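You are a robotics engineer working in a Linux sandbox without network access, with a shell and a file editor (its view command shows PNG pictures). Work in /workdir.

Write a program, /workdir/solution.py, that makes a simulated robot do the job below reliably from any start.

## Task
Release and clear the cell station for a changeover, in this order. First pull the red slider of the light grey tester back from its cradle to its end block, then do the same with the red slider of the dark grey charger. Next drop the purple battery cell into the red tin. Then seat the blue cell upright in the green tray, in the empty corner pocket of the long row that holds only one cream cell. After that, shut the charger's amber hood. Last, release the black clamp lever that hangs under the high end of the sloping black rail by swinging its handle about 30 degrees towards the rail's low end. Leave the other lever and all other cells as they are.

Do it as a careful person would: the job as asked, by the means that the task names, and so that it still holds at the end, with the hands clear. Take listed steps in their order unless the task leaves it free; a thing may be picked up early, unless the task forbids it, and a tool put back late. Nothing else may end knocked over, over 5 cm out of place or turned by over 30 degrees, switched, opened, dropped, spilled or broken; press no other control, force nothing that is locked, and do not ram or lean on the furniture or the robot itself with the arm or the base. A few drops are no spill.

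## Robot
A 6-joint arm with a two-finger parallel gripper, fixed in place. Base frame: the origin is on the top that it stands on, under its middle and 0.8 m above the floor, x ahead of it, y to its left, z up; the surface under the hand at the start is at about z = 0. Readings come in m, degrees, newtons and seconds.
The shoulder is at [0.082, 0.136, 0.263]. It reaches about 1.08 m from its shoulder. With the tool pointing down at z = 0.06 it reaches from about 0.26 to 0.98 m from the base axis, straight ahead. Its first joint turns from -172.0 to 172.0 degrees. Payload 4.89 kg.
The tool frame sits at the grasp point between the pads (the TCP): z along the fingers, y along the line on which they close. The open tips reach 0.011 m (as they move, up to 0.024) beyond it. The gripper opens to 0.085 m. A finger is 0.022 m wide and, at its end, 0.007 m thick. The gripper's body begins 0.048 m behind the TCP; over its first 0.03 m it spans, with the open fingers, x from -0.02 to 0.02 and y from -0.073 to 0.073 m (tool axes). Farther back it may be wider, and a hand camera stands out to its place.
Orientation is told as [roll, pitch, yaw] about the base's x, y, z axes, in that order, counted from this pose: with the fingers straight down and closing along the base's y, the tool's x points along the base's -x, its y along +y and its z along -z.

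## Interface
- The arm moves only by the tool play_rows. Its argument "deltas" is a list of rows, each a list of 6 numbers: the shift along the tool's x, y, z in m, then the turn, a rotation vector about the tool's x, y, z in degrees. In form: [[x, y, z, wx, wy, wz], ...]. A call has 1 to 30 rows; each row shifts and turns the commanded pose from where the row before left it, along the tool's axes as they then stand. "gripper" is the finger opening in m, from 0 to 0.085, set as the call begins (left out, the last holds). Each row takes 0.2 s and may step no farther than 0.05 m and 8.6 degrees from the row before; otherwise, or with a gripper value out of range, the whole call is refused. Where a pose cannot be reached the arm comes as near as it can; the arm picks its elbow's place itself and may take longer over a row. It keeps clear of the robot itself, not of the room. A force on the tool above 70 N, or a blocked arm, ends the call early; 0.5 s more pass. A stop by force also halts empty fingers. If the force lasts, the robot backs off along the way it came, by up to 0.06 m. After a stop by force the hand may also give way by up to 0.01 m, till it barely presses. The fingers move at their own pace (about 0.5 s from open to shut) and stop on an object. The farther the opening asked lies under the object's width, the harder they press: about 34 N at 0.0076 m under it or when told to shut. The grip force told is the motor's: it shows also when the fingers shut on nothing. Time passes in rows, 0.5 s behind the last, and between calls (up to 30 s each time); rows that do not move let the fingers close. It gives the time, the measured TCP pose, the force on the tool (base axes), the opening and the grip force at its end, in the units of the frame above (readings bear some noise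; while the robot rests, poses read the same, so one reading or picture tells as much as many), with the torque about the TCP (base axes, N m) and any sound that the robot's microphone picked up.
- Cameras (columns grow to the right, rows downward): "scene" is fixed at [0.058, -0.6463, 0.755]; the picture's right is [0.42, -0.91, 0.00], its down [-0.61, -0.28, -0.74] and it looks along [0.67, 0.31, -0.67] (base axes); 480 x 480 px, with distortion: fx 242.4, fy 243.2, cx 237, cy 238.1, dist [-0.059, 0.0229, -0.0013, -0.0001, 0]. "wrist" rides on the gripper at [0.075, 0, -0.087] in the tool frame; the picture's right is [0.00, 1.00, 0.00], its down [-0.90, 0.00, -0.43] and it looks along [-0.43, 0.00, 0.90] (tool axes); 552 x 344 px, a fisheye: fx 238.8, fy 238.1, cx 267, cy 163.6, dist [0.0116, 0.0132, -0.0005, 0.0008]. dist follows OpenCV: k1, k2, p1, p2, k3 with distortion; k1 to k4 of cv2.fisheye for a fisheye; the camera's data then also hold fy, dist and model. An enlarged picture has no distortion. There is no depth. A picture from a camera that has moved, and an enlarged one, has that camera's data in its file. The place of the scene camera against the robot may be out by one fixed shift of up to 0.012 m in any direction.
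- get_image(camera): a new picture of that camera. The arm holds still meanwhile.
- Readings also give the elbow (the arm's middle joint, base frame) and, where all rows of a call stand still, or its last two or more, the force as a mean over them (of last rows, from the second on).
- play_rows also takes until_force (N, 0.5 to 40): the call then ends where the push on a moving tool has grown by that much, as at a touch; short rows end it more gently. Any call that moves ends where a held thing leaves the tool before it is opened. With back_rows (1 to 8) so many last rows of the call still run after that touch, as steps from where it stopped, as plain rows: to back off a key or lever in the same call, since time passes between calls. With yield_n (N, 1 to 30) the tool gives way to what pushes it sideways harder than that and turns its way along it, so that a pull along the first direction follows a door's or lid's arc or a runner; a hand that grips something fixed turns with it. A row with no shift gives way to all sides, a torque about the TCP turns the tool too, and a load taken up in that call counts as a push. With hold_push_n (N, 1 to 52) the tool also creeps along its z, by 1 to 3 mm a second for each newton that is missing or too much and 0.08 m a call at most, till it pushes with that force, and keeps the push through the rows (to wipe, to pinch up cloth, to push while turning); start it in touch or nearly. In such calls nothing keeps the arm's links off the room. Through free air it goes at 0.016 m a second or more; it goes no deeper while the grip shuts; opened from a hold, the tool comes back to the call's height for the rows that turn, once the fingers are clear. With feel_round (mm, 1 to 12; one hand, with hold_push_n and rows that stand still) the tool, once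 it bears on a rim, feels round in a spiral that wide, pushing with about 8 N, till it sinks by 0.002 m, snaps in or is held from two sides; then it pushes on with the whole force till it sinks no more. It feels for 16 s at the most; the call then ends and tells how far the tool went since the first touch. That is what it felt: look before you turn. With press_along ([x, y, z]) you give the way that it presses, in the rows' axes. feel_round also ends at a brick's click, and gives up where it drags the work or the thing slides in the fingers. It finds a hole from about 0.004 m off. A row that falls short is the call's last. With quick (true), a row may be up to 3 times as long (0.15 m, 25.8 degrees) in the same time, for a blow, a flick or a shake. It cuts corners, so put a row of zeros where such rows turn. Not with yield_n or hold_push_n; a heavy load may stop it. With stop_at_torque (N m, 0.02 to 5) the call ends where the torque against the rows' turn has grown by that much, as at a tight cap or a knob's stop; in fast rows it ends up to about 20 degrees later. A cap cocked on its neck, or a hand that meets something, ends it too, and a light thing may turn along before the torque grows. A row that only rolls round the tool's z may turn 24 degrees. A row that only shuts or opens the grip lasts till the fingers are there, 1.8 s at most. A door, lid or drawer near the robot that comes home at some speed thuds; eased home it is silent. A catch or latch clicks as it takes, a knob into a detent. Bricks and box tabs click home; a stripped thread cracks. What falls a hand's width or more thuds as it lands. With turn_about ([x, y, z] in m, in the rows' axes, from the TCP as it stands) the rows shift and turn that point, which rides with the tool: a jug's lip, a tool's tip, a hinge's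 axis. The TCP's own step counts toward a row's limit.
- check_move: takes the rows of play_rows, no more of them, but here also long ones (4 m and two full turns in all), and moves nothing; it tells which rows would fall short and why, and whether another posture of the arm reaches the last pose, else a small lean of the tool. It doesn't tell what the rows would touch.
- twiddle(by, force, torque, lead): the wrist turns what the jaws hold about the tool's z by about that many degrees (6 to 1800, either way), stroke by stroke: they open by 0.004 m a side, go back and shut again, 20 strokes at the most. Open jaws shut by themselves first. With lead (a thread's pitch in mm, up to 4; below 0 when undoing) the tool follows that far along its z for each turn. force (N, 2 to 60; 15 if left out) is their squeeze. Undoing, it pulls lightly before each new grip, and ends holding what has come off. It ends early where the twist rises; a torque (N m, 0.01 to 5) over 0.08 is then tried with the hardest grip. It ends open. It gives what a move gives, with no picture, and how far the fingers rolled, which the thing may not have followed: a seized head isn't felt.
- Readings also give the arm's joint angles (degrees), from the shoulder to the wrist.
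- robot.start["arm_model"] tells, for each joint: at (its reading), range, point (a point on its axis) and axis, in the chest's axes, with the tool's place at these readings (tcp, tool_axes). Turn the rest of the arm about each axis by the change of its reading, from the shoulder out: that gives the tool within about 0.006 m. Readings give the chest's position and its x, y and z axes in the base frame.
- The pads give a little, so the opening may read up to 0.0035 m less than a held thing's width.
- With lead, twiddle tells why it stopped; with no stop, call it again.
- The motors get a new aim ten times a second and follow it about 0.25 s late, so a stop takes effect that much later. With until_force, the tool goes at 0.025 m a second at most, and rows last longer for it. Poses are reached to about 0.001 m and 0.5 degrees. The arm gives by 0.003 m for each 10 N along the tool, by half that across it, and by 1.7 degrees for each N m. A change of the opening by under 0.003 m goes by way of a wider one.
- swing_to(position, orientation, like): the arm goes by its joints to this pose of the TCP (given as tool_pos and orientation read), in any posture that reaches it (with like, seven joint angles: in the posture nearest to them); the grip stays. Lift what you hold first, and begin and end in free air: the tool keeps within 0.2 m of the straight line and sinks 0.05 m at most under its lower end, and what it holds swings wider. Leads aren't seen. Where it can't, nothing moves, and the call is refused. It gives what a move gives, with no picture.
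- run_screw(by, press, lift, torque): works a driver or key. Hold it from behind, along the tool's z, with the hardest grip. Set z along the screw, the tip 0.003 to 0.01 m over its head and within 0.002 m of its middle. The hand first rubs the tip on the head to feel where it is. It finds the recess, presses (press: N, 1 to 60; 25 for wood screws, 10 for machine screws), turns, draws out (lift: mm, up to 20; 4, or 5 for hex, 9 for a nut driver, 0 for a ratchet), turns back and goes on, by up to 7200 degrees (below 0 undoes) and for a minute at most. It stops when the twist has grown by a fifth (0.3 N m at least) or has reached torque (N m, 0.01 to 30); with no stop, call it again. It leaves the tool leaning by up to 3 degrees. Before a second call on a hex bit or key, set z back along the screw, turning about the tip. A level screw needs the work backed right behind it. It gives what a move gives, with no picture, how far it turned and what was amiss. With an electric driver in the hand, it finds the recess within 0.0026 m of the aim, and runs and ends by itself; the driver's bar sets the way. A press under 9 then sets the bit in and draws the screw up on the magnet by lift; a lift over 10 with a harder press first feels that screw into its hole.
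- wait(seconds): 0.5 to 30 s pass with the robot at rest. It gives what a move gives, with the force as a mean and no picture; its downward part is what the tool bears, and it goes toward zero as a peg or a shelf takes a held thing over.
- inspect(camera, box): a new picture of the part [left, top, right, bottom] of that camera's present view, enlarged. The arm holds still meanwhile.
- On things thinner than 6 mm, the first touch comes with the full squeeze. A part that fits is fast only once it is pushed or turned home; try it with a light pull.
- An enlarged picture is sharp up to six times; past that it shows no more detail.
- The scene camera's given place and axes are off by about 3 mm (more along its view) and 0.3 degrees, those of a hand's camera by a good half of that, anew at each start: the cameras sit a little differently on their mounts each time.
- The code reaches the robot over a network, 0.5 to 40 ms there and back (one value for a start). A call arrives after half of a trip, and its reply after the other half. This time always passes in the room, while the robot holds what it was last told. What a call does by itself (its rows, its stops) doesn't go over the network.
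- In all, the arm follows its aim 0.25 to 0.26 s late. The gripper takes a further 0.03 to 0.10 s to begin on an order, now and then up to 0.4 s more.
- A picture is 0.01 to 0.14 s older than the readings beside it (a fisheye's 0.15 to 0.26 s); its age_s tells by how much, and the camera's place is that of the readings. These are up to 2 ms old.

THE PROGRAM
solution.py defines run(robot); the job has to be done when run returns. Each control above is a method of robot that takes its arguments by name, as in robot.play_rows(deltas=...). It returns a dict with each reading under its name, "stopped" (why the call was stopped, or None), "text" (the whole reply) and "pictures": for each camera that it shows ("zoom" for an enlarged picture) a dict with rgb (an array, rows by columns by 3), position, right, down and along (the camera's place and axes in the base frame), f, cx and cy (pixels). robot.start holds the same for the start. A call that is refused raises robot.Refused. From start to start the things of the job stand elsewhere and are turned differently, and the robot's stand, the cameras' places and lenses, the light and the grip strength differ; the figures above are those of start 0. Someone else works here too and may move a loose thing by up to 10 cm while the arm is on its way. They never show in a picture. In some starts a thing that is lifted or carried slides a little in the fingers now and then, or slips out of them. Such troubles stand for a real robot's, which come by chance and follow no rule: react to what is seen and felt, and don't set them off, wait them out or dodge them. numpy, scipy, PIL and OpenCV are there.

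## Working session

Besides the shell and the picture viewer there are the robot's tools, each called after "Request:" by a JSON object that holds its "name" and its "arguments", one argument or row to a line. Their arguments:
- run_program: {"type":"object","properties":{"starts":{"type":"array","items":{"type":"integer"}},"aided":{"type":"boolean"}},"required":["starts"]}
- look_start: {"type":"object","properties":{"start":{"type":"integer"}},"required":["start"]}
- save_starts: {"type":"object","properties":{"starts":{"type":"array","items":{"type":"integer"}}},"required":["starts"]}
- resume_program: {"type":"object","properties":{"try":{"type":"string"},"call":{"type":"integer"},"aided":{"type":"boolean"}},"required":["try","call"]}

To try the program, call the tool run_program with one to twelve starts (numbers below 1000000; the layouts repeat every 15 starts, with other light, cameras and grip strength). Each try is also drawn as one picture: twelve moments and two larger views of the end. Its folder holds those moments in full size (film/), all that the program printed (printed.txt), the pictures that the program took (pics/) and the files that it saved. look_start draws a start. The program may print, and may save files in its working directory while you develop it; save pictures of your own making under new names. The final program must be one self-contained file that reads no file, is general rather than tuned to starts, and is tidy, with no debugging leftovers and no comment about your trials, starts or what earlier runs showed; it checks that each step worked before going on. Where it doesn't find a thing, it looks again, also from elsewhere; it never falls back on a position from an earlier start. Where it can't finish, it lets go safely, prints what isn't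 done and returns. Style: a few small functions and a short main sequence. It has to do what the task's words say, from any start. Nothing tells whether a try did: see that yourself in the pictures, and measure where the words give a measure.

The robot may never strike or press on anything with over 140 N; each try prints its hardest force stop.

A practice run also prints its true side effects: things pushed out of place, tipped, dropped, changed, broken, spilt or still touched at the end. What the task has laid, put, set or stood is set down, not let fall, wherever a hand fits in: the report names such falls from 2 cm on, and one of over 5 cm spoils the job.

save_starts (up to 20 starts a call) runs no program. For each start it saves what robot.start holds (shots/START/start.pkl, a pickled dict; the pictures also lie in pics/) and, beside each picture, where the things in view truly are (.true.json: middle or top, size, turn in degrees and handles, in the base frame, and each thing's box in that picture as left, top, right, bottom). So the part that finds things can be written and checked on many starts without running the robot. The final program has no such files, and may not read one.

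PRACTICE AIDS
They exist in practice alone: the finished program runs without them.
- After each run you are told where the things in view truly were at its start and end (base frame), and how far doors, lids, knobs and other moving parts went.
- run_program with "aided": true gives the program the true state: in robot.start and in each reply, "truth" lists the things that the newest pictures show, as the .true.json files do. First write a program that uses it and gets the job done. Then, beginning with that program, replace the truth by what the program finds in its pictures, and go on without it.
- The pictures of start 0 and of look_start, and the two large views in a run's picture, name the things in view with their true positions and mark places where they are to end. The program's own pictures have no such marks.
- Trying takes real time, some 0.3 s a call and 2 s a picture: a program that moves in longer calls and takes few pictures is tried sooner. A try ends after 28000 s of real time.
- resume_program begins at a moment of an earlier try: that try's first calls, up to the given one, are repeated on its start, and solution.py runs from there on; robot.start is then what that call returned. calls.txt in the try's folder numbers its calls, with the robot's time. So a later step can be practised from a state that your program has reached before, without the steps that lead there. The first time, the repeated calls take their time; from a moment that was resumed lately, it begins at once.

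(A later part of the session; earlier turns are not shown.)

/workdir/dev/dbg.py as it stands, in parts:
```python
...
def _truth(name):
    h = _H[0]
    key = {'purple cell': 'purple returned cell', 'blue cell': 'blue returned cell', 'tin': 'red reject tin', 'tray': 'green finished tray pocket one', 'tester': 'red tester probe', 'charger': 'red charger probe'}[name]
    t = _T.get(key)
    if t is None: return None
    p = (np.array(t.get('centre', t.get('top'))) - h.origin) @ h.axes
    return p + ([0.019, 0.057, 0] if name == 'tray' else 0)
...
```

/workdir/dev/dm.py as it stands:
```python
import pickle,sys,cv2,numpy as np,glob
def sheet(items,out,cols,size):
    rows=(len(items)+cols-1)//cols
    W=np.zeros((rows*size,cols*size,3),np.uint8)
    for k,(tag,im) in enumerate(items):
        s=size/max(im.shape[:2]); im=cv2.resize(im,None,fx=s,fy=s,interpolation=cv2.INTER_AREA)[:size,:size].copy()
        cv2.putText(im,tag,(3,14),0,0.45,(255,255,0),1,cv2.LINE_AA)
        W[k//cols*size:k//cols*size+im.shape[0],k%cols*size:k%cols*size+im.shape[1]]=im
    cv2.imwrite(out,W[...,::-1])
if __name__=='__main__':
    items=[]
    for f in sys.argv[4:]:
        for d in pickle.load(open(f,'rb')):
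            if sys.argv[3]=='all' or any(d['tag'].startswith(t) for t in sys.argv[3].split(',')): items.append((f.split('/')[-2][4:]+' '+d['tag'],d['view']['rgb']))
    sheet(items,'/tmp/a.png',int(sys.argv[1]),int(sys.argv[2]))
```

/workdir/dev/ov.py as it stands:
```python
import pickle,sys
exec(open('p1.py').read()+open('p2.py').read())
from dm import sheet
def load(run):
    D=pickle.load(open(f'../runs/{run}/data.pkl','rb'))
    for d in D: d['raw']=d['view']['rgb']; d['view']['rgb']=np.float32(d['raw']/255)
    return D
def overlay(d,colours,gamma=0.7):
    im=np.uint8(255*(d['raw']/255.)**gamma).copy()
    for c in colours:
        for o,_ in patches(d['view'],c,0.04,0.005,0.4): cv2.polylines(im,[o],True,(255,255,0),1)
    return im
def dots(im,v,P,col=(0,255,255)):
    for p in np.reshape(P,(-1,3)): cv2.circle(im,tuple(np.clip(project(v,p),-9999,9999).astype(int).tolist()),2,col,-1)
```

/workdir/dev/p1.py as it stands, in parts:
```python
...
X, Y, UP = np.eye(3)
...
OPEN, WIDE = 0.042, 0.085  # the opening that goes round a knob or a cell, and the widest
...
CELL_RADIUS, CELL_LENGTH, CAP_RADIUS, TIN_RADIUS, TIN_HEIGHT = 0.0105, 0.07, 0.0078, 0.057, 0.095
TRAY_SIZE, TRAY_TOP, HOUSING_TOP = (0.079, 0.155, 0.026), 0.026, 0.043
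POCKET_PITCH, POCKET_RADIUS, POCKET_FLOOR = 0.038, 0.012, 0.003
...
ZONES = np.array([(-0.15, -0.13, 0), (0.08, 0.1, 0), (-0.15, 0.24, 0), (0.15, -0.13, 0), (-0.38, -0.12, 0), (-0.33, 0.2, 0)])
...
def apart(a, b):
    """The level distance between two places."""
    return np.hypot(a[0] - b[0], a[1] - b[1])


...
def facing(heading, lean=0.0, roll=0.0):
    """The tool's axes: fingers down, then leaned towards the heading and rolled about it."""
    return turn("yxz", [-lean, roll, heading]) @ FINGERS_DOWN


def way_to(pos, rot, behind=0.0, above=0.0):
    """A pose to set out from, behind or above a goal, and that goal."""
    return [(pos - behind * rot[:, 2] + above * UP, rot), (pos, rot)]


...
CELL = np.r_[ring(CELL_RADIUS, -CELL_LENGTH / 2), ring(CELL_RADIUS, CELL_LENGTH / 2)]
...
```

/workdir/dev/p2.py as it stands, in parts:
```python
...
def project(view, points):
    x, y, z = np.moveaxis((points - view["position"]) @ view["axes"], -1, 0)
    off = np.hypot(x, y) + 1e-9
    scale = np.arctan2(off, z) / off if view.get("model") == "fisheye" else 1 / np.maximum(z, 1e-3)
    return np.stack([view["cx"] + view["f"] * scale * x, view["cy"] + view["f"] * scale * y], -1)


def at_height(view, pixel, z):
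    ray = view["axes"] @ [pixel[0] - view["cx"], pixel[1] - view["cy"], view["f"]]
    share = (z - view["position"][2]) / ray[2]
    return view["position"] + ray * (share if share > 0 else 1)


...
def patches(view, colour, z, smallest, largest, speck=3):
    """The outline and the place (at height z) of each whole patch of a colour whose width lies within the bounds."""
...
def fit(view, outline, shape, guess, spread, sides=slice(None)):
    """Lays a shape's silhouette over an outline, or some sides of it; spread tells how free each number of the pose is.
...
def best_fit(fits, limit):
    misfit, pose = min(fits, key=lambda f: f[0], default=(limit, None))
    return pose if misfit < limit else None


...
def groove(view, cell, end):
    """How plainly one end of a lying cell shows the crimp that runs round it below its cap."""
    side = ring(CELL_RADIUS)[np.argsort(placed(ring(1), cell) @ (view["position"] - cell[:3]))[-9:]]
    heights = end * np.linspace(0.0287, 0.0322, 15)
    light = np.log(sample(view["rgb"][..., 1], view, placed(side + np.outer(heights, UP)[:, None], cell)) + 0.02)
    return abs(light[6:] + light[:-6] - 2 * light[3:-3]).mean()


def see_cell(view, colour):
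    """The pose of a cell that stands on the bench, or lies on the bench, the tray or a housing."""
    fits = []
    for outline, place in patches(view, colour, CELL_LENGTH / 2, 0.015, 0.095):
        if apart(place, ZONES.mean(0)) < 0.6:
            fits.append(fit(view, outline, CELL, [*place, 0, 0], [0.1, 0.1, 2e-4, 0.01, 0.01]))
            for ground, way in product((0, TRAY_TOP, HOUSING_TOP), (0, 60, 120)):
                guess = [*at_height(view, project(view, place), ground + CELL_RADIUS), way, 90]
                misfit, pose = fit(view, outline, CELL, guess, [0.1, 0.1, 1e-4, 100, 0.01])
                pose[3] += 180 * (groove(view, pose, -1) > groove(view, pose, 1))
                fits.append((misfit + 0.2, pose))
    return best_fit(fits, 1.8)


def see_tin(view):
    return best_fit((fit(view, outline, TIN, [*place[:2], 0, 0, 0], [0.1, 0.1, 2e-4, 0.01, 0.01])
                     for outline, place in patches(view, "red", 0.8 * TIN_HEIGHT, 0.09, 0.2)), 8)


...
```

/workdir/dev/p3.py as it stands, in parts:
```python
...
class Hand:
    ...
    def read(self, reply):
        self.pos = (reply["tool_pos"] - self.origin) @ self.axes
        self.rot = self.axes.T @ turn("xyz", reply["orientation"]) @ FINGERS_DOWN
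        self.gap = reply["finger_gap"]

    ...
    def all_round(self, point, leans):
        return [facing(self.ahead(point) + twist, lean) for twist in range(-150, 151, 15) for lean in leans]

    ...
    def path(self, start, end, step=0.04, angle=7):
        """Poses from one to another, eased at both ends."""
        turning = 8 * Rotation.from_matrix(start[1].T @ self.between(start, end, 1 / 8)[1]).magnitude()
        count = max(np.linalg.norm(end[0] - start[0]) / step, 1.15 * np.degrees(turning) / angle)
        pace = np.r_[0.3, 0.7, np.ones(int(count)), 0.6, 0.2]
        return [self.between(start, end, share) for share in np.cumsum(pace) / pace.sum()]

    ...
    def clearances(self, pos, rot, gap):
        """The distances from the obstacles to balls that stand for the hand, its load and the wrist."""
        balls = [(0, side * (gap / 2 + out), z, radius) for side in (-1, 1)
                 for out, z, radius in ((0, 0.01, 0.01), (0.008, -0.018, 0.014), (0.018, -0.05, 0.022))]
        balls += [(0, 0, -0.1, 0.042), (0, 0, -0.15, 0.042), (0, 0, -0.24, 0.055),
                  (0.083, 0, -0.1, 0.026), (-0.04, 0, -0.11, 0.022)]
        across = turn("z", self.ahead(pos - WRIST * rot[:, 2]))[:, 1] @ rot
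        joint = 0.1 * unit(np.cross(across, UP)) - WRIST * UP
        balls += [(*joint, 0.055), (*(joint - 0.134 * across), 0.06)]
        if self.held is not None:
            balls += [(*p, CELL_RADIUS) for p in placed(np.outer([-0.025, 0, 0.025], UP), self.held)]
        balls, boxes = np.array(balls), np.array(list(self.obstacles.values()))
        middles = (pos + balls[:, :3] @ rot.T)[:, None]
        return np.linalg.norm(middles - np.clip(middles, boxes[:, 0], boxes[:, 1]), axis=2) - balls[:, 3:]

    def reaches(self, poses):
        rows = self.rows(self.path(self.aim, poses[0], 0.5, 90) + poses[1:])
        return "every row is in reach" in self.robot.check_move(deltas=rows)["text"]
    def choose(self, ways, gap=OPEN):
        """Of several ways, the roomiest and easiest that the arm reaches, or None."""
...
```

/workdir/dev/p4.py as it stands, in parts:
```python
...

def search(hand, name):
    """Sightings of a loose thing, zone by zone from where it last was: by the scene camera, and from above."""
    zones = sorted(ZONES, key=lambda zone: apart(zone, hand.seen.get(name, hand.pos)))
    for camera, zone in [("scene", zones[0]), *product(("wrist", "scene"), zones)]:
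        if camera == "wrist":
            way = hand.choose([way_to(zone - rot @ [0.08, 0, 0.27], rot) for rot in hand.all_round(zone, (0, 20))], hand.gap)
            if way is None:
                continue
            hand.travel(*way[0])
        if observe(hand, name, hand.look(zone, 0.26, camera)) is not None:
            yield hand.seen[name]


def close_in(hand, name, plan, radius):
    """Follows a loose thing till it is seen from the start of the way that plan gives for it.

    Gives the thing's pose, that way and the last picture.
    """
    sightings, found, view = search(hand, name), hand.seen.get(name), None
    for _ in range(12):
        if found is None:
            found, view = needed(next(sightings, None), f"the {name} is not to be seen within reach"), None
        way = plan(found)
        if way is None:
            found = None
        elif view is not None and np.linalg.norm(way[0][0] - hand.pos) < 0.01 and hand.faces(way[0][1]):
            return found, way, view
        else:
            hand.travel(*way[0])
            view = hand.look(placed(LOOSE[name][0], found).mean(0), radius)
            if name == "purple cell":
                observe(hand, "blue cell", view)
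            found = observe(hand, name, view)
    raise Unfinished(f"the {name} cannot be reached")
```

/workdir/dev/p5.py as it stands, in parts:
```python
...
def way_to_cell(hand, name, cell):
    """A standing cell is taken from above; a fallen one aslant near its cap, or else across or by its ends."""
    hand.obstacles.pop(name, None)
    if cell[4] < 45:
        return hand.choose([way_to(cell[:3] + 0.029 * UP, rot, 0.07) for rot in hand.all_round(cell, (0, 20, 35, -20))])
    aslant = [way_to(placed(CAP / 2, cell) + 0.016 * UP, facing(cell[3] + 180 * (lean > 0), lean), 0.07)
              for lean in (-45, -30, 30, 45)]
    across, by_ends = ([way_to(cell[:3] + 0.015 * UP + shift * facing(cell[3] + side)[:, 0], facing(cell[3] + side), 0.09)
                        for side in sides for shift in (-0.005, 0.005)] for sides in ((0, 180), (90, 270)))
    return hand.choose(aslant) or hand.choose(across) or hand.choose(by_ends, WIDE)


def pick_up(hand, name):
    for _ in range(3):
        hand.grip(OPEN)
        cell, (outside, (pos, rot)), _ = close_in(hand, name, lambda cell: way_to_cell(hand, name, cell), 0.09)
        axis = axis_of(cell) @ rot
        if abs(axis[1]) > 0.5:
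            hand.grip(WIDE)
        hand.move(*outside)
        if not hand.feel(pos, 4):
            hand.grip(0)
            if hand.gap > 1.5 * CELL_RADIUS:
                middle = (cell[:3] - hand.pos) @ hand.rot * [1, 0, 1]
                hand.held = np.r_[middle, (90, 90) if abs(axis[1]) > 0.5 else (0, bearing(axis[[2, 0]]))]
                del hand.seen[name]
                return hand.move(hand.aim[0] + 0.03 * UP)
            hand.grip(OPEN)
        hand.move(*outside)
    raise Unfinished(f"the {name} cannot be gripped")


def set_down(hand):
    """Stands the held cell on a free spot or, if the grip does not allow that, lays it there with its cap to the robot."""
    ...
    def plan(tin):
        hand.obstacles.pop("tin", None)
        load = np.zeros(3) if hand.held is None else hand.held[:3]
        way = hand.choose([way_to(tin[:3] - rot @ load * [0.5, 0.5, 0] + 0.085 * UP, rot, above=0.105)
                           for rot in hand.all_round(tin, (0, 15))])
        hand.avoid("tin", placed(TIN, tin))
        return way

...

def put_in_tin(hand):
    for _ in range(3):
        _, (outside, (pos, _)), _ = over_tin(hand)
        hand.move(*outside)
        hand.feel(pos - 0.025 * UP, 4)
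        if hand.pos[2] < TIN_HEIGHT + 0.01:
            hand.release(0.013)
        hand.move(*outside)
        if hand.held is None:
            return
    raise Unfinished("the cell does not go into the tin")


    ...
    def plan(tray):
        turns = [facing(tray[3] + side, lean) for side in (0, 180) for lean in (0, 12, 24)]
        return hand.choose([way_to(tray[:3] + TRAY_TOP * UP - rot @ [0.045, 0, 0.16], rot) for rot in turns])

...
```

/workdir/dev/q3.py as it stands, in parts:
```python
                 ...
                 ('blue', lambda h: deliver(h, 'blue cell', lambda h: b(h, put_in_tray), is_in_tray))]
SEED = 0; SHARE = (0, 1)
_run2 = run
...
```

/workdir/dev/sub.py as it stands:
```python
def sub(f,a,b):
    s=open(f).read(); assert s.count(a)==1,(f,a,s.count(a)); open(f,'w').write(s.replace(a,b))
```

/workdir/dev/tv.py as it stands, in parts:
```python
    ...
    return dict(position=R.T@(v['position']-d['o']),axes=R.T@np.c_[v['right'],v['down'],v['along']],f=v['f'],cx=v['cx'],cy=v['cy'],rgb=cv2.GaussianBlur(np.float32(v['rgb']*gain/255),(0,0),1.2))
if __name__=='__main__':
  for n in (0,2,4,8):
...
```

View /tmp/a.png

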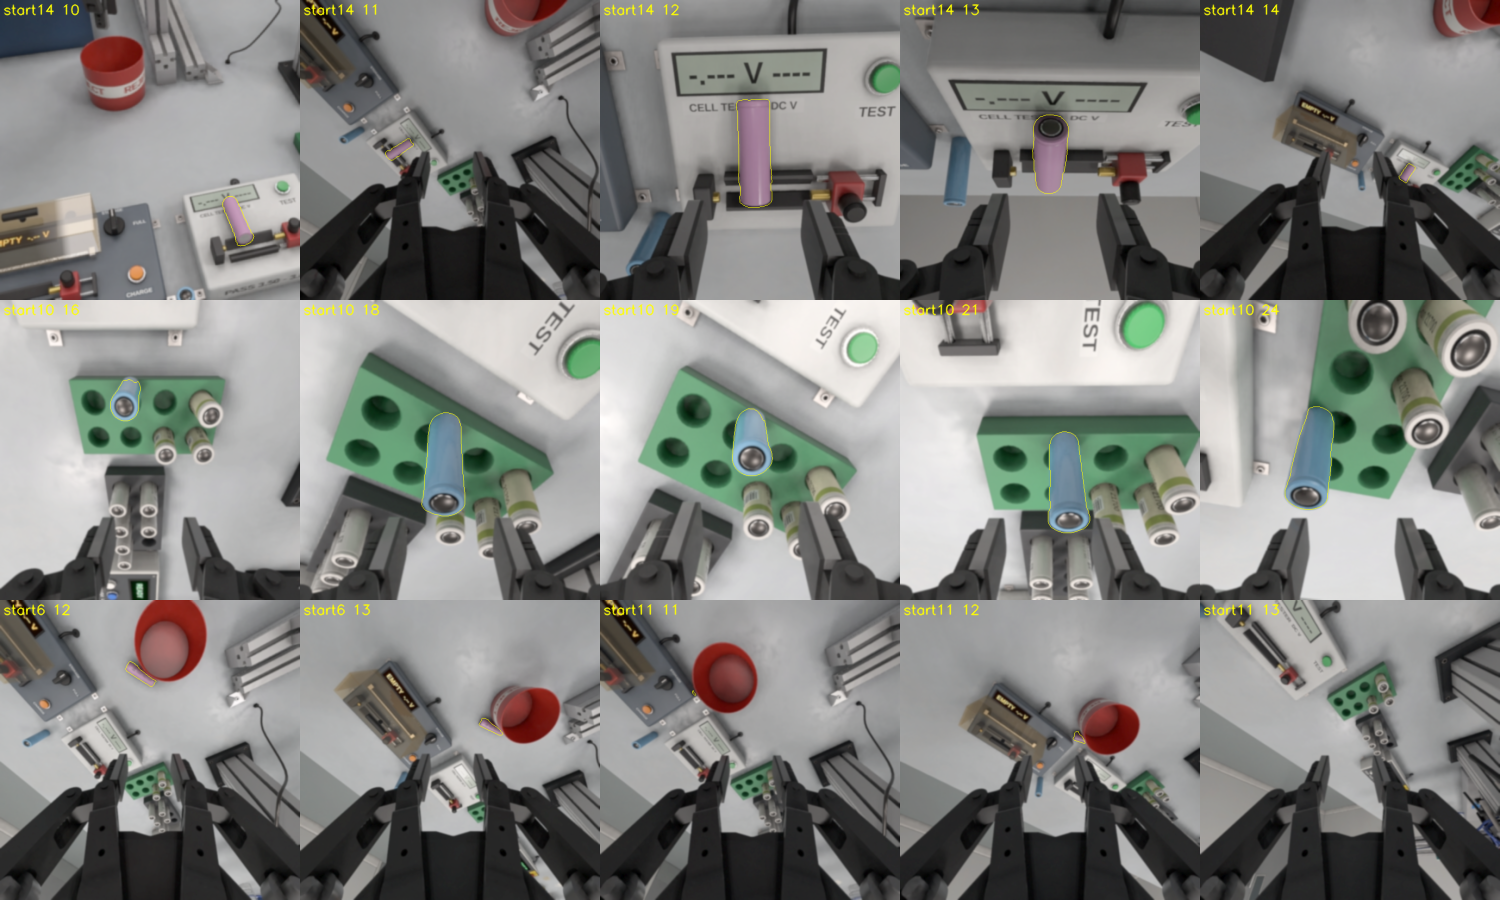

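```bash
cd /workdir/dev; cat > tv5.py <<'E'
exec(open('ov.py').read())
import glob,os
from multiprocessing import Pool
def cands(view, colour):
    out=[]
    for outline, place in patches(view, colour, CELL_LENGTH / 2, 0.015, 0.095):
        if apart(place, ZONES.mean(0)) < 0.6:
            for (way,tilt,h),up in product([(0,0,CELL_LENGTH/2),(0,90,CELL_RADIUS),(60,90,CELL_RADIUS),(120,90,CELL_RADIUS)],(0,0.035)):
                guess=[*at_height(view,project(view,place),h+up),way,tilt]
                m,p=fit(view,outline,CELL,guess,[0.1,0.1,0.01 if up else 1e-4,100,4 if up and tilt else 0.01])
                out.append((m,p,up>0,tilt>0))
    return out
def job(run):
    R=[]
    for d in load(run):
        if d['tag'].split()[1] not in('close_in','search','survey'): continue
        for c in('purple','blue'):
            t=d['T'].get(c+' returned cell')
            if t is None or (d['held'] is not None): continue
            tp=(np.array(t['centre'])-d['origin'])@d['axes']
            C=cands(d['view'],c)
            if C: R.append((run,d['tag'],c,tp,t.get('tilt'),np.linalg.norm(tp-d['view']['position']),C))
    return R
if __name__=='__main__':
    runs=[os.path.basename(p) for p in sorted(glob.glob('../runs/02[3-5]_*'))]
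    with Pool(8) as P: R=sum(P.map(job,runs),[])
    pickle.dump(R,open('/tmp/R.pkl','wb')); print(len(R))
E
nproc; time python3 tv5.py; cat > t.py <<'E'
import pickle,numpy as np
np.set_printoptions(suppress=True,precision=0,linewidth=200)
R=pickle.load(open('/tmp/R.pkl','rb'))
for pl,pu in((0.1,0.2),(0.1,0.3),(0.1,0.45),(0.2,0.3),(0,0.3)):
    bad=[];n=0
    for run,tag,c,tp,tilt,dist,C in R:
        m,p,up,ly=min(C,key=lambda f:f[0]+pl*f[3]+pu*f[2]); m+=pl*ly+pu*up
        if m>1.8: continue
        e=np.linalg.norm(p[:3]-tp); n+=1
        if e>0.003+0.02*dist: bad.append((run[2:],tag,c,1000*tp,tilt,round(dist,2),round(m,2),1000*(p[:3]-tp),round(p[4]),up))
    print(pl,pu,n,len(bad),sum(b[5]<0.2 for b in bad))
    if (pl,pu)==(0.1,0.3): B=bad
for b in B:
    if b[5]<0.3: print(*b)
E
python3 t.py
```

```text
2
280
0.1 0.2 266 71 0
0.1 0.3 264 62 0
0.1 0.45 262 53 0
0.2 0.3 262 59 0
0 0.3 266 65 0
3_start4 14 close_in purple [-249.  219.   15.] 90 0.27 0.83 [  4.  -3. -12.] 84 True
3_start7 34 close_in purple [-252.  362.   15.] 90 0.27 0.91 [  7.  -1. -15.] 97 True
3_start8 14 close_in purple [-154.  232.   15.] 90 0.27 0.92 [  4.  -2. -16.] 84 True
3_start8 36 close_in blue [113.  53.  38.] 0 0.24 1.13 [ 10.  -8. -25.] 0 True
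4_start30 15 close_in purple [ 46. 258.  15.] 90 0.26 1.46 [ 13.  -1. -21.] 103 True
4_start30 20 close_in blue [113.  10.  38.] 0 0.24 1.27 [ 10.  -7. -21.] 0 True
4_start31 14 close_in purple [-163.  354.   15.] 90 0.28 0.84 [  5.  -1. -10.] 96 True
4_start31 19 close_in blue [113.  48.  38.] 0 0.24 1.15 [  8.  -8. -21.] 0 True
4_start32 19 close_in blue [114.  22.  38.] 0 0.24 1.34 [ 21. -11. -28.] 0 True
4_start33 18 close_in purple [-72. 243.  15.] 90 0.28 0.88 [  4.  -0. -12.] 96 True
4_start33 23 close_in blue [115.  38.  38.] 0 0.24 1.17 [  8.  -8. -23.] 0 True
4_start35 18 close_in blue [113.  49.  38.] 0 0.24 1.24 [  9.  -9. -19.] 0 True
4_start36 15 close_in purple [-179.  285.   15.] 90 0.27 0.93 [  5.  -1. -15.] 96 True
4_start36 20 close_in blue [113.  23.  38.] 0 0.24 1.33 [ 21. -10. -27.] 0 True
4_start37 15 close_in purple [-252.  378.   15.] 90 0.27 0.73 [ 4.  0. -9.] 96 True
4_start38 14 close_in purple [-140.  221.   15.] 90 0.28 0.87 [  4.  -4. -12.] 84 True
4_start38 19 close_in blue [113.  54.  38.] 0 0.24 1.21 [  9.  -9. -21.] 0 True
4_start39 19 close_in blue [113.  35.  38.] 0 0.24 1.17 [ 10.  -9. -24.] 0 True
5_start10 14 close_in purple [-153.  202.   15.] 90 0.27 0.89 [  5.  -3. -12.] 97 True
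5_start13 13 close_in purple [-22. 214.  15.] 90 0.27 1.04 [  5.  -3. -13.] 97 True
5_start14 12 close_in blue [-159.  -55.   35.] 0 0.28 1.22 [-14. -22. -25.] 90 False
5_start2 32 close_in blue [113.  23.  38.] 0 0.24 1.36 [ 20. -12. -27.] 0 True
5_start3 19 close_in purple [-84. 243.  15.] 90 0.27 1.05 [  7.  -3. -19.] 97 True
5_start3 20 close_in blue [-158.  -79.   35.] 0 0.2 0.73 [ 5. -2. -9.] 0 True
5_start3 28 close_in blue [111.  39.  38.] 0 0.24 1.18 [ 10.  -8. -24.] 0 True
real	1m59.430s
user	3m47.261s
sys	0m4.064s
```

```bash
cd /workdir/dev; cat > t.py <<'E'
import pickle,numpy as np
np.set_printoptions(suppress=True,precision=0,linewidth=200)
R=pickle.load(open('/tmp/R.pkl','rb'))
R=[r for r in R if not (abs(r[3][2]-0.015)<0.001 or 0.0375<r[3][2]<0.0395)]
for pl,pu in((0.1,0.3),(0.2,0.3),(0.2,0.45),(0.2,0.6),(0.1,0.6),(0.2,9)):
    bad=[];n=0
    for run,tag,c,tp,tilt,dist,C in R:
        m,p,up,ly=min(C,key=lambda f:f[0]+pl*f[3]+pu*f[2]); m+=pl*ly+pu*up
        if m>1.8: continue
        e=np.linalg.norm(p[:3]-tp); n+=1
        if e>0.003+0.02*dist or abs(p[4]-tilt)>30: bad.append((run[2:],tag,c,1000*tp,tilt,round(dist,2),round(m,2),1000*(p[:3]-tp),round(p[4]),up))
    print(pl,pu,n,len(bad),sum(b[5]<0.2 for b in bad))
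    if (pl,pu)==(0.2,0.45): B=bad
for b in B: print(*b)
print()
for run,tag,c,tp,tilt,dist,C in R:
    if tp[2]>0.045 and dist<0.2:
        m,p,up,ly=min(C,key=lambda f:f[0]+0.2*f[3]+0.45*f[2]); print(run,tag,tilt,round(m,2),1000*(p[:3]-tp),p[3:])
E
python3 t.py
```

```text
0.1 0.3 227 29 0
0.2 0.3 227 28 0
0.2 0.45 226 25 0
0.2 0.6 226 20 0
0.1 0.6 226 21 0
0.2 9 214 24 4
3_start6 17 search purple [-173.  288.  172.] 90 0.45 1.7 [ -17.   47. -137.] 0 False
3_start7 16 search purple [  74. -134.   11.] 90 0.46 0.87 [-4. 16. 19.] 78 True
3_start7 17 search blue [-159.  -63.   35.] 0 0.31 1.69 [ 14.  -4. -32.] 0 True
3_start7 18 search blue [-159.  -63.   35.] 0 0.49 0.86 [  7. -29. -25.] 0 True
3_start7 30 search blue [-159.  -63.   35.] 0 0.44 0.77 [  1. -26. -25.] 90 False
3_start8 11 search purple [-114. -121.   11.] 90 0.5 0.87 [-1. 12. 11.] 78 True
3_start8 11 search blue [-158.  -65.   35.] 0 0.44 0.61 [ -2. -24. -25.] 90 False
3_start8 17 search blue [128. -28.  11.] 90 1.0 0.93 [-17.  -6.  26.] 100 True
5_start10 17 search blue [98. 49. 61.] 0 0.88 0.59 [ 19.  16. -26.] 0 False
5_start10 23 search blue [98. 49. 61.] 0 0.51 0.18 [ 28. -22. -26.] 0 False
5_start10 30 search blue [98. 49. 61.] 0 0.88 0.57 [ 19.  16. -26.] 0 False
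5_start10 34 search blue [98. 49. 61.] 0 0.88 0.43 [ 19.  15. -26.] 0 False
5_start11 11 search blue [-158.  -76.   35.] 0 0.45 0.61 [ -1. -29. -24.] 90 False
5_start11 12 search blue [-158.  -76.   35.] 0 0.46 0.57 [ 13. -25. -24.] 90 False
5_start13 10 search blue [-159.  -44.   35.] 0 0.43 1.01 [ -0. -22. -26.] 0 True
5_start13 26 search blue [-220. -151.   35.] 0 0.56 0.96 [  1. -49. -32.] 0 True
5_start14 10 search purple [-67.  37.  57.] 101 0.67 0.9 [ 14.  24. -46.] 90 False
5_start14 11 search blue [-159.  -55.   35.] 0 0.43 0.72 [ -2. -26. -25.] 90 False
5_start14 12 close_in blue [-159.  -55.   35.] 0 0.28 1.32 [-14. -22. -25.] 90 False
5_start14 14 search purple [-67.  37.  57.] 101 0.43 1.08 [ 38. -15. -47.] 90 False
5_start14 14 search blue [-159.  -55.   35.] 0 0.44 0.9 [ 14. -19. -25.] 90 False
5_start14 19 search purple [-67.  37.  57.] 101 0.67 0.69 [ 14.  24. -46.] 90 False
5_start14 21 search purple [-67.  37.  57.] 101 0.67 0.71 [ 14.  24. -46.] 90 False
5_start14 22 search purple [-67.  37.  57.] 101 0.67 0.73 [ 14.  23. -46.] 90 False
5_start6 13 search blue [-157.  -93.   35.] 0 0.47 0.81 [ 11. -25. -25.] 90 False

025_start10 18 close_in 0 0.18 [ 1. -1.  0.] [-17.  -0.]
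025_start10 19 close_in 0 0.21 [ 1. -0.  0.] [69.  0.]
025_start10 21 close_in 0 0.18 [ 0. -1.  1.] [-15.  -0.]
025_start10 24 close_in 0 0.13 [ 1. -2. -1.] [-12.  -0.]
025_start10 25 close_in 0 0.19 [ 1. -1.  2.] [47. -0.]
025_start10 26 close_in 0 0.17 [ 1. -1.  0.] [24. -0.]
025_start10 31 close_in 0 0.15 [ 1. -0. -0.] [ 6. -0.]
025_start10 32 close_in 0 0.22 [ 1. -1. -1.] [67.  0.]
025_start10 33 close_in 0 0.18 [2. 0. 0.] [-13.  -0.]
025_start10 35 close_in 0 0.18 [ 1. -0.  0.] [-17.   0.]
025_start10 36 close_in 0 0.22 [ 0. -1. -1.] [-10.  -0.]
025_start10 37 close_in 0 0.17 [1. 0. 0.] [-40.  -0.]
025_start14 13 close_in 101 0.17 [1. 2. 1.] [90. 99.]
```

```bash
cd /workdir/dev; python3 - <<'E'
from sub import sub
s=open('p2.py').read()
a=s.index('def see_cell('); b=s.index('def see_tin(')
s=s[:a]+'''def see_cell(view, colour):
    """The pose of a cell. It is taken to stand on the bench unless it plainly lies, or rests on something else."""
    fits = []
    for outline, place in patches(view, colour, CELL_LENGTH / 2, 0.015, 0.095):
        if apart(place, ZONES.mean(0)) < 0.6:
            for (way, tilt), aloft in product(((0, 0), (0, 90), (60, 90), (120, 90)), (0, 1)):
                guess = at_height(view, project(view, place), (CELL_RADIUS if tilt else CELL_LENGTH / 2) + 0.035 * aloft)
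                spread = [0.1, 0.1, 0.01 if aloft else 1e-4, 100, 5 if aloft and tilt else 0.01]
                misfit, pose = fit(view, outline, CELL, [*guess, way, tilt], spread)
                if tilt and groove(view, pose, -1) > groove(view, pose, 1):
                    pose[3:] = pose[3] + 180, 180 - pose[4]
                fits.append((misfit + 0.2 * (tilt > 0) + 0.6 * aloft, pose))
    return best_fit(fits, 1.8)


'''+s[b:]
open('p2.py','w').write(s)
sub('p1.py','TRAY_SIZE, TRAY_TOP, HOUSING_TOP = (0.079, 0.155, 0.026), 0.026, 0.043','TRAY_SIZE, TRAY_TOP = (0.079, 0.155, 0.026), 0.026')
sub('p3.py','''        middles = (pos + balls[:, :3] @ rot.T)[:, None]
        return np.linalg.norm(middles - np.clip(middles, boxes[:, 0], boxes[:, 1]), axis=2) - balls[:, 3:]
''','''        middles = (pos + balls[:, :3] @ rot.T)[:, None]
        rounding = np.outer([name == "tin" for name in self.obstacles], [TIN_RADIUS, TIN_RADIUS, 0])
        x, y, z = np.moveaxis(middles - np.clip(middles, boxes[:, 0] + rounding, boxes[:, 1] - rounding), -1, 0)
        return np.hypot(np.maximum(np.hypot(x, y) - rounding[:, 0], 0), z) - balls[:, 3:]
''')
sub('p4.py','''def search(hand, name):''','''def way_over(hand, place, height):
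    return hand.choose([way_to(place - rot @ [0.07, 0, height], rot) for rot in hand.all_round(place, (0, 20))], hand.gap)


def search(hand, name):''')
sub('p4.py','''            way = hand.choose([way_to(zone - rot @ [0.08, 0, 0.27], rot) for rot in hand.all_round(zone, (0, 20))], hand.gap)
''','''            way = way_over(hand, zone, 0.27)
''')
sub('p4.py','''        way = plan(found)
        if way is None:
''','''        way = plan(found)
        if way is None and view is None:
            way = way_over(hand, found[:3] * [1, 1, 0], 0.17)
        if way is None:
''')
sub('p5.py','''    across, by_ends = ([way_to(cell[:3] + 0.015 * UP + shift * facing(cell[3] + side)[:, 0], facing(cell[3] + side), 0.09)
                        for side in sides for shift in (-0.005, 0.005)] for sides in ((0, 180), (90, 270)))
    return hand.choose(aslant) or hand.choose(across) or hand.choose(by_ends, WIDE)
''','''
    def square(sides, leans):
        turns = [facing(cell[3] + side, lean) for side in sides for lean in leans]
        return [way_to(cell[:3] - rot @ [shift, 0, 0.015], rot, 0.09) for rot in turns for shift in (-0.005, 0, 0.005)]

    return hand.choose(aslant) or hand.choose(square((0, 180), [0])) or hand.choose(square((90, 270), (0, -20, 20)), WIDE)
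''')
sub('p5.py','''def put_in_tin(hand):
''','''def put_in_tin(hand):
    """Lowers the held cell into the tin. One that is held by its ends is set down instead, to be gripped anew."""
    if hand.gap > OPEN:
        return set_down(hand)
''')
E
sed -i 's/^SEED = 0/SEED = 0/' q3.py; ./mk.sh dbg.py q3.py
```

```text
980 ../solution.py
```

Request:
{"name": "run_program", "arguments": {
  "starts": [6,10,12,14],
  "aided": true
}}

```text
start 6: the program ran to its end; ended at 199 s after 159 calls; force stops 0; side effects: reject tin was pushed out of place; reject tin was dropped, not set down; picture: runs/026_start6/film.png
truly, at the start (base frame, m): red tester probe middle [0.268, -0.732, 0.056], slid to 0.013 (shut 0.0, open 0.013); red charger probe middle [0.06, -0.529, 0.056], slid to 0.013 (shut 0.0, open 0.013); purple returned cell middle [-0.026, -0.834, 0.035], turned -85.0 degrees; red reject tin middle [0.35, -0.405, 0.048], turned 125.0 degrees; blue returned cell middle [0.091, -0.687, 0.035], turned -45.0 degrees; green finished tray pocket one top [0.366, -0.795, 0.003], turned -45.0 degrees; amber charger hood middle [0.077, -0.456, 0.093], turned to 80.0 degrees (shut 0.0, open 80.0); left black clamp lever middle [0.682, -0.752, 0.209], turned to -0.0 degrees (shut 0.0, open 32.0); orange charge button middle [0.119, -0.585, 0.045], slid to -0.0 (shut 0.0, open 0.003); black charge dial middle [0.159, -0.517, 0.049], turned to 0.0 degrees (shut 0.0, open 90.0)
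truly, at the end (base frame, m): red tester probe middle [0.268, -0.732, 0.056], slid to 0.013 (shut 0.0, open 0.013); red charger probe middle [0.06, -0.529, 0.056], slid to 0.013 (shut 0.0, open 0.013); purple returned cell middle [0.403, -0.442, 0.015], turned -123.0 degrees; red reject tin middle [0.389, -0.466, 0.048], turned 124.0 degrees; blue returned cell middle [0.367, -0.796, 0.038], turned -89.0 degrees; green finished tray pocket one top [0.366, -0.795, 0.003], turned -45.0 degrees; amber charger hood middle [0.077, -0.456, 0.093], turned to 80.0 degrees (shut 0.0, open 80.0); left black clamp lever middle [0.682, -0.752, 0.209], turned to -0.0 degrees (shut 0.0, open 32.0); labelled cell middle [0.447, -0.768, 0.038], turned -116.0 degrees; labelled cell middle [0.447, -0.715, 0.038], turned 18.0 degrees; labelled cell middle [0.473, -0.742, 0.038], turned -91.0 degrees; green test button middle [0.34, -0.689, 0.045], slid to -0.0 (shut 0.0, open 0.003); green finished tray middle [0.42, -0.768, 0.013], turned -45.0 degrees; new cell middle [0.487, -0.833, 0.038], turned 174.0 degrees; new cell middle [0.46, -0.86, 0.038], turned -65.0 degrees; new cell middle [0.514, -0.86, 0.038], turned 91.0 degrees
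truly, parts that move: red tester probe slides from 0 (shut) to 13 (open) mm: 13 at the start, 13 to 13 on the way, 13 at the end; red charger probe slides from 0 (shut) to 13 (open) mm: 13 at the start, 13 to 13 on the way, 13 at the end; amber charger hood turns from 0 (shut) to 80 (open) degrees: 80 at the start, 80 to 80 on the way, 80 at the end; left black clamp lever turns from 0 (shut) to 32 (open) degrees: -0 at the start, -0 to -0 on the way, -0 at the end; orange charge button slides from 0 (shut) to 3 (open) mm: -0 at the start, -0 to -0 on the way, -0 at the end; black charge dial turns from 0 (shut) to 90 (open) degrees: 0 at the start, 0 to 0 on the way, 0 at the end; charger contact pin slides from 0 (shut) to 4 (open) mm: -0 at the start, -0 to -0 on the way, -0 at the end; tester contact pin slides from 0 (shut) to 4 (open) mm: -0 at the start, -0 to -0 on the way, -0 at the end
The purple cell slipped out of the fingers.
The blue cell slipped out of the fingers.
All steps are done.

start 10: the program ran to its end; ended at 158 s after 131 calls; force stops 0; side effects: none; picture: runs/026_start10/film.png
truly, at the start (base frame, m): red tester probe middle [0.707, -0.328, 0.056], slid to 0.013 (shut 0.0, open 0.013); red charger probe middle [0.416, -0.332, 0.056], slid to 0.013 (shut 0.0, open 0.013); purple returned cell middle [0.751, -0.532, 0.035], turned -170.0 degrees; red reject tin middle [0.558, -0.127, 0.048], turned 139.0 degrees; blue returned cell middle [0.55, -0.438, 0.035], turned 0.0 degrees; green finished tray pocket one top [0.821, -0.32, 0.003], turned 0.0 degrees; amber charger hood middle [0.377, -0.268, 0.093], turned to 80.0 degrees (shut 0.0, open 80.0); left black clamp lever middle [1.014, -0.05, 0.209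], turned to -0.0 degrees (shut 0.0, open 32.0); black charge dial middle [0.478, -0.253, 0.049], turned to 0.0 degrees (shut 0.0, open 90.0); orange charge button middle [0.498, -0.33, 0.045], slid to -0.0 (shut 0.0, open 0.003); green test button middle [0.728, -0.247, 0.045], slid to -0.0 (shut 0.0, open 0.003); charger contact pin middle [0.321, -0.332, 0.054], slid to -0.0 (shut 0.0, open 0.004); labelled cell middle [0.821, -0.206, 0.038], turned 63.0 degrees; labelled cell middle [0.859, -0.244, 0.038], turned -71.0 degrees; labelled cell middle [0.859, -0.206, 0.038], turned -46.0 degrees; green finished tray middle [0.84, -0.263, 0.013], turned 0.0 degrees
truly, at the end (base frame, m): red tester probe middle [0.707, -0.328, 0.056], slid to 0.013 (shut 0.0, open 0.013); red charger probe middle [0.416, -0.332, 0.056], slid to 0.013 (shut 0.0, open 0.013); red reject tin middle [0.558, -0.126, 0.048], turned 139.0 degrees; blue returned cell middle [0.822, -0.32, 0.038], turned -20.0 degrees; green finished tray pocket one top [0.821, -0.32, 0.003], turned 0.0 degrees; amber charger hood middle [0.377, -0.268, 0.093], turned to 80.0 degrees (shut 0.0, open 80.0); labelled cell middle [0.859, -0.244, 0.038], turned -71.0 degrees; labelled cell middle [0.859, -0.206, 0.038], turned -46.0 degrees; labelled cell middle [0.821, -0.206, 0.038], turned 63.0 degrees; new cell middle [0.933, -0.261, 0.038], turned -141.0 degrees; new cell middle [0.933, -0.299, 0.038], turned -20.0 degrees; green finished tray middle [0.84, -0.263, 0.013], turned 0.0 degrees; green test button middle [0.728, -0.247, 0.045], slid to -0.0 (shut 0.0, open 0.003); new cell middle [0.971, -0.261, 0.038], turned 136.0 degrees; new cell middle [0.971, -0.299, 0.038], turned -176.0 degrees;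 new cell middle [1.009, -0.299, 0.038], turned -9.0 degrees
truly, parts that move: red tester probe slides from 0 (shut) to 13 (open) mm: 13 at the start, 13 to 13 on the way, 13 at the end; red charger probe slides from 0 (shut) to 13 (open) mm: 13 at the start, 13 to 13 on the way, 13 at the end; amber charger hood turns from 0 (shut) to 80 (open) degrees: 80 at the start, 80 to 80 on the way, 80 at the end; left black clamp lever turns from 0 (shut) to 32 (open) degrees: -0 at the start, -0 to -0 on the way, -0 at the end; black charge dial turns from 0 (shut) to 90 (open) degrees: 0 at the start, 0 to 0 on the way, 0 at the end; orange charge button slides from 0 (shut) to 3 (open) mm: -0 at the start, -0 to -0 on the way, -0 at the end; green test button slides from 0 (shut) to 3 (open) mm: -0 at the start, -0 to -0 on the way, -0 at the end; charger contact pin slides from 0 (shut) to 4 (open) mm: -0 at the start, -0 to -0 on the way, -0 at the end
The purple cell slipped out of the fingers.
The blue cell slipped out of the fingers.
All steps are done.

start 12: the program ran to its end; ended at 245 s after 180 calls; force stops 0; side effects: none; picture: runs/026_start12/film.png
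truly, at the start (base frame, m): red tester probe middle [0.707, -0.328, 0.056], slid to 0.013 (shut 0.0, open 0.013); red charger probe middle [0.416, -0.332, 0.056], slid to 0.013 (shut 0.0, open 0.013); purple returned cell middle [0.588, -0.427, 0.035], turned 14.0 degrees; red reject tin middle [0.535, 0.043, 0.048], turned -26.0 degrees; blue returned cell middle [0.55, -0.423, 0.035], turned 0.0 degrees; green finished tray pocket one top [0.821, -0.305, 0.003], turned 0.0 degrees; amber charger hood middle [0.377, -0.268, 0.093], turned to 80.0 degrees (shut 0.0, open 80.0); left black clamp lever middle [1.014, -0.05, 0.209], turned to -0.0 degrees (shut 0.0, open 32.0); green test button middle [0.728, -0.247, 0.045], slid to -0.0 (shut 0.0, open 0.003); labelled cell middle [0.821, -0.191, 0.038], turned 63.0 degrees; black charge dial middle [0.478, -0.253, 0.049], turned to 0.0 degrees (shut 0.0, open 90.0); labelled cell middle [0.859, -0.191, 0.038], turned -46.0 degrees; labelled cell middle [0.859, -0.229, 0.038], turned -71.0 degrees; orange charge button middle [0.498, -0.33, 0.045], slid to -0.0 (shut 0.0, open 0.003); green finished tray middle [0.84, -0.248, 0.013], turned 0.0 degrees
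truly, at the end (base frame, m): red tester probe middle [0.707, -0.328, 0.056], slid to 0.013 (shut 0.0, open 0.013); red charger probe middle [0.416, -0.332, 0.056], slid to 0.013 (shut 0.0, open 0.013); red reject tin middle [0.536, 0.044, 0.048], turned -25.0 degrees; blue returned cell middle [0.822, -0.305, 0.038], turned -63.0 degrees; green finished tray pocket one top [0.821, -0.305, 0.003], turned 0.0 degrees; amber charger hood middle [0.377, -0.268, 0.093], turned to 80.0 degrees (shut 0.0, open 80.0); left black clamp lever middle [1.014, -0.05, 0.209], turned to -0.0 degrees (shut 0.0, open 32.0); labelled cell middle [0.859, -0.229, 0.038], turned -71.0 degrees; labelled cell middle [0.859, -0.191, 0.038], turned -46.0 degrees; labelled cell middle [0.821, -0.191, 0.038], turned 63.0 degrees; new cell middle [0.933, -0.246, 0.038], turned -141.0 degrees; new cell middle [0.933, -0.284, 0.038], turned -20.0 degrees; green finished tray middle [0.84, -0.248, 0.013], turned 0.0 degrees; green test button middle [0.728, -0.247, 0.045], slid to -0.0 (shut 0.0, open 0.003); new cell middle [0.971, -0.246, 0.038], turned 136.0 degrees; new cell middle [0.971, -0.284, 0.038], turned -176.0 degrees
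truly, parts that move: red tester probe slides from 0 (shut) to 13 (open) mm: 13 at the start, 13 to 13 on the way, 13 at the end; red charger probe slides from 0 (shut) to 13 (open) mm: 13 at the start, 13 to 13 on the way, 13 at the end; amber charger hood turns from 0 (shut) to 80 (open) degrees: 80 at the start, 80 to 80 on the way, 80 at the end; left black clamp lever turns from 0 (shut) to 32 (open) degrees: -0 at the start, -0 to -0 on the way, -0 at the end; green test button slides from 0 (shut) to 3 (open) mm: -0 at the start, -0 to -0 on the way, -0 at the end; black charge dial turns from 0 (shut) to 90 (open) degrees: 0 at the start, 0 to 0 on the way, 0 at the end; orange charge button slides from 0 (shut) to 3 (open) mm: -0 at the start, -0 to -0 on the way, -0 at the end; charger contact pin slides from 0 (shut) to 4 (open) mm: -0 at the start, -0 to -0 on the way, -0 at the end
The purple cell slipped out of the fingers.
The blue cell slipped out of the fingers.
All steps are done.

start 14: the program ran to its end; ended at 112 s after 91 calls; force stops 0; side effects: none; picture: runs/026_start14/film.png
truly, at the start (base frame, m): red tester probe middle [0.607, -0.328, 0.056], slid to 0.013 (shut 0.0, open 0.013); red charger probe middle [0.316, -0.332, 0.056], slid to 0.013 (shut 0.0, open 0.013); purple returned cell middle [0.559, -0.397, 0.035], turned 117.0 degrees; red reject tin middle [0.416, 0.08, 0.048], turned -68.0 degrees; blue returned cell middle [0.45, -0.384, 0.035], turned 0.0 degrees; green finished tray pocket one top [0.721, -0.266, 0.003], turned 0.0 degrees; amber charger hood middle [0.277, -0.268, 0.093], turned to 80.0 degrees (shut 0.0, open 80.0); left black clamp lever middle [0.914, -0.05, 0.209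], turned to -0.0 degrees (shut 0.0, open 32.0); labelled cell middle [0.721, -0.152, 0.038], turned 63.0 degrees; labelled cell middle [0.759, -0.152, 0.038], turned -46.0 degrees; green test button middle [0.628, -0.247, 0.045], slid to -0.0 (shut 0.0, open 0.003); labelled cell middle [0.759, -0.19, 0.038], turned -71.0 degrees; green finished tray middle [0.74, -0.209, 0.013], turned 0.0 degrees; black charge dial middle [0.378, -0.253, 0.049], turned to 0.0 degrees (shut 0.0, open 90.0); new cell middle [0.833, -0.207, 0.038], turned -141.0 degrees
truly, at the end (base frame, m): red tester probe middle [0.607, -0.328, 0.056], slid to 0.013 (shut 0.0, open 0.013); red charger probe middle [0.316, -0.332, 0.056], slid to 0.013 (shut 0.0, open 0.013); purple returned cell middle [0.445, -0.211, 0.012], turned -119.0 degrees; red reject tin middle [0.416, 0.08, 0.048], turned -68.0 degrees; blue returned cell middle [0.45, -0.384, 0.035], turned 0.0 degrees; green finished tray pocket one top [0.721, -0.266, 0.003], turned 0.0 degrees; amber charger hood middle [0.277, -0.268, 0.093], turned to 80.0 degrees (shut 0.0, open 80.0); left black clamp lever middle [0.914, -0.05, 0.209], turned to -0.0 degrees (shut 0.0, open 32.0); black charge dial middle [0.378, -0.253, 0.049], turned to 0.0 degrees (shut 0.0, open 90.0); orange charge button middle [0.398, -0.33, 0.045], slid to -0.0 (shut 0.0, open 0.003); green test button middle [0.628, -0.247, 0.045], slid to -0.0 (shut 0.0, open 0.003); charger contact pin middle [0.221, -0.332, 0.054], slid to -0.0 (shut 0.0, open 0.004); labelled cell middle [0.721, -0.152, 0.038], turned 63.0 degrees; green finished tray middle [0.74, -0.209, 0.013], turned 0.0 degrees; labelled cell middle [0.759, -0.19, 0.038], turned -71.0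 degrees; labelled cell middle [0.759, -0.152, 0.038], turned -46.0 degrees
truly, parts that move: red tester probe slides from 0 (shut) to 13 (open) mm: 13 at the start, 13 to 13 on the way, 13 at the end; red charger probe slides from 0 (shut) to 13 (open) mm: 13 at the start, 13 to 13 on the way, 13 at the end; amber charger hood turns from 0 (shut) to 80 (open) degrees: 80 at the start, 80 to 80 on the way, 80 at the end; left black clamp lever turns from 0 (shut) to 32 (open) degrees: -0 at the start, -0 to -0 on the way, -0 at the end; green test button slides from 0 (shut) to 3 (open) mm: -0 at the start, -0 to -0 on the way, -0 at the end; black charge dial turns from 0 (shut) to 90 (open) degrees: 0 at the start, 0 to 0 on the way, 0 at the end; tester contact pin slides from 0 (shut) to 4 (open) mm: -0 at the start, -0 to -0 on the way, -0 at the end; orange charge button slides from 0 (shut) to 3 (open) mm: -0 at the start, -0 to -0 on the way, -0 at the end
The purple cell slipped out of the fingers.
Stopped: the purple cell cannot be reached. Not done: purple; blue.
```

```bash
cd /workdir/runs; grep -nE -B4 -A5 "gripper': 0.03[0-9][0-9]" 026_start6/log.txt | cut -c1-150 | head -24; grep -h -B2 -E "gripper': 0.03[3-5][0-9]*}" 02[3-6]_start*/log.txt | grep until_force | sed 's/.*4} //' | awk '{print}' | cut -c1-100 | sort -t']' -k1.14 | head -40; echo; sed -n '/INJECTED/,$p' 026_start14/log.txt | grep -E "INJ|obs purple|look|choose|touch" | cut -c1-100 | paste -sd' ' | sed 's/ look/\n look/g; s/obs purple cell//; s/choose None/cN/g' | head -8
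```

```text
123-obs tin [-176.6  290.5    0.2    0.    -0. ] misfit 0.97 err [ -1.7   0.1 -47.8]
124- choose [-173.6  289.1   85.2] head -25 lean 0 room 38
125-  #92 t121 4  [-172.8  289.2  190.1] e [ 0.7  0.1 -0.1] F [-0.3  0.  -1.8] g 0.02 j -70 0 
126-  #93 t127 29 {'until_force': 4} [-173.2  289.    58.3] e [ 0.4 -0.1 -1.9] F [-0.3  0.1 -0.7] g 0.02 j -70 0 
127:  #94 t128 1 {'gripper': 0.0341} [-173.2  289.1   58.1] e [ 0.3  0.1 -1.6] F [ 0.2  0.5 -0.7] g 0.03 j -70 0 
128-  #95 t130 7  [-173.3  289.   188.2] e [ 0.2 -0.1 -2. ] F [ 0.7  0.3 -2.2] g 0.03 j -70 0 
129- choose [-176.6  290.5   85.2] head -25 lean 0 room 65
130-  #97 t131 4  [-176.2  290.4  189.5] e [ 0.5 -0.1 -0.7] F [ 1.1  0.5 -2. ] g 0.03 j -70 0 
131- look 19 close_in wrist
132-obs tin None misfit -1.0 truth [-174.9  290.4  178. ]
[-173.2  289.    58.3] e [ 0.4 -0.1 -1.9] F [-0.3  0.1 -0.7] g 0.02 j -70 0 
[-261.2  363.    68.7] e [1.1 1.  8.6] F [1.1 0.3 1.1] g 0.02 j 34 0 stopped in row 28: touch
[-85.8 243.2  58.3] e [-0.2 -0.6 -1.5] F [-0.5 -0.3  0. ] g 0.02 j 72 0 
[-20.  214.4  58.9] e [-0.7 -0.2 -1.2] F [ 0.7  0.2 -0.8] g 0.02 j -26 0 
[-76.7 243.2  63.9] e [0.8 1.  3.8] F [ 0.8 -0.1 -0.2] g 0.02 j 73 0 stopped in row 29: touch
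[ 56.8 284.3  68.5] e [-1.3  1.1  8.4] F [-0.5  0.1  1. ] g 0.02 j -16 -16 stopped in row 28: touch
[-64.3 241.3  69.3] e [0.2 0.3 9.1] F [-0.4 -0.3  1.2] g 0.02 j -70 0 stopped in row 28: touch
[-149.8  228.1   59.3] e [-1.   1.6 -0.8] F [0.5 0.6 0.7] g 0.02 j -32 0 
[-247.   218.1   62.3] e [0.4 1.2 2.1] F [ 1.1 -0.3 -0.1] g 0.02 j -44 0 stopped in row 29: touch
[-166.7  354.1   63.6] e [0.6 1.2 3.4] F [ 0.5 -0.1  1. ] g 0.02 j -13 0 stopped in row 29: touch
[-170.6  371.3   59.9] e [ 1.5 -0.  -0.3] F [ 0.1 -0.5  0.5] g 0.02 j -11 0 
[-143.8  223.4   63.2] e [-0.3 -0.   3. ] F [0.3 0.6 1. ] g 0.02 j -32 0 stopped in row 30: touch
[-224.9  248.4   69. ] e [-0.3  0.1  8.9] F [-0.3  0.3  1.3] g 0.02 j -29 60 stopped in row 29: touc
[-172.6  321.5   67.9] e [-0.4  0.6  7.8] F [-0.6 -0.1  0.6] g 0.02 j 32 45 stopped in row 29: touch
[-177.3  290.5   71.6] e [ 0.6  0.3 11.5] F [0.2 0.1 1.7] g 0.07 j -70 0 stopped in row 27: touch
[-247.5  217.5   73. ] e [ 0.2  0.4 12.9] F [-0.1  0.1  0.2] g 0.02 j -45 0 stopped in row 27: touch
[-250.7  362.6   59.3] e [ 1.2  0.  -0.9] F [-0.1 -0.1 -0.8] g 0.02 j 34 0 
[-153.7  203.6   60.6] e [-0.3 -0.5  0.4] F [-0.1 -0.   0.2] g 0.02 j -29 0 
[-172.8  287.8   69. ] e [-1.2  0.   8.8] F [0.1 0.4 1.3] g 0.02 j -70 0 stopped in row 29: touch
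[-154.4  202.9   60. ] e [-0.9 -0.3 -0.2] F [ 0.3  0.7 -1.5] g 0.02 j -30 0 

INJECTED DROP [-68.1  -0.5 175. ]  choose [-189.7  421.9   85. ] head -22 lean 0 room 54 
 look 8 close_in wrist  choose [-192.1  408.3   85.2] head -24 lean 0 room 58 
 look 9 close_in wrist  choose [-192.2  408.9   85.3] head -24 lean 0 room 58 
 look 10 search scene  [-162.7  117.    10.5  148.    90. ] misfit 0.64 err [ 1.1 -0.9 -1.5]  cN  cN  cN  choose [-114.5   66.2  170. ] head -46 lean 0 room 93 
 look 11 close_in wrist obs purple cell [-162.7  116.8   10.5  151.4   90. ] misfit 0.43 err [ 1.  -1.1 -1.5]  cN  cN  cN  choose [-102.  189.  270.] head -47 lean 0 room 174 
 look 12 search wrist obs purple cell [-162.9  116.4   10.5  -28.1   90. ] misfit 0.52 err [ 0.8 -1.4 -1.5]  choose [-147.5  108.2   26.5] head -28 lean -30 room 1 
 look 13 close_in wrist obs purple cell [-163.1  117.    10.5  151.3   90. ] misfit 0.43 err [ 0.7 -0.8 -1.5]  cN  cN  cN  choose [-297.5  138.   270. ] head -62 lean 0 room 105 
 look 14 search wrist obs purple cell [-161.6  115.6   10.5  -29.    90. ] misfit 0.47 err [ 2.2 -2.3 -1.5]  choose [-146.2  107.1   26.5] head -29 lean -30 room -1 
```

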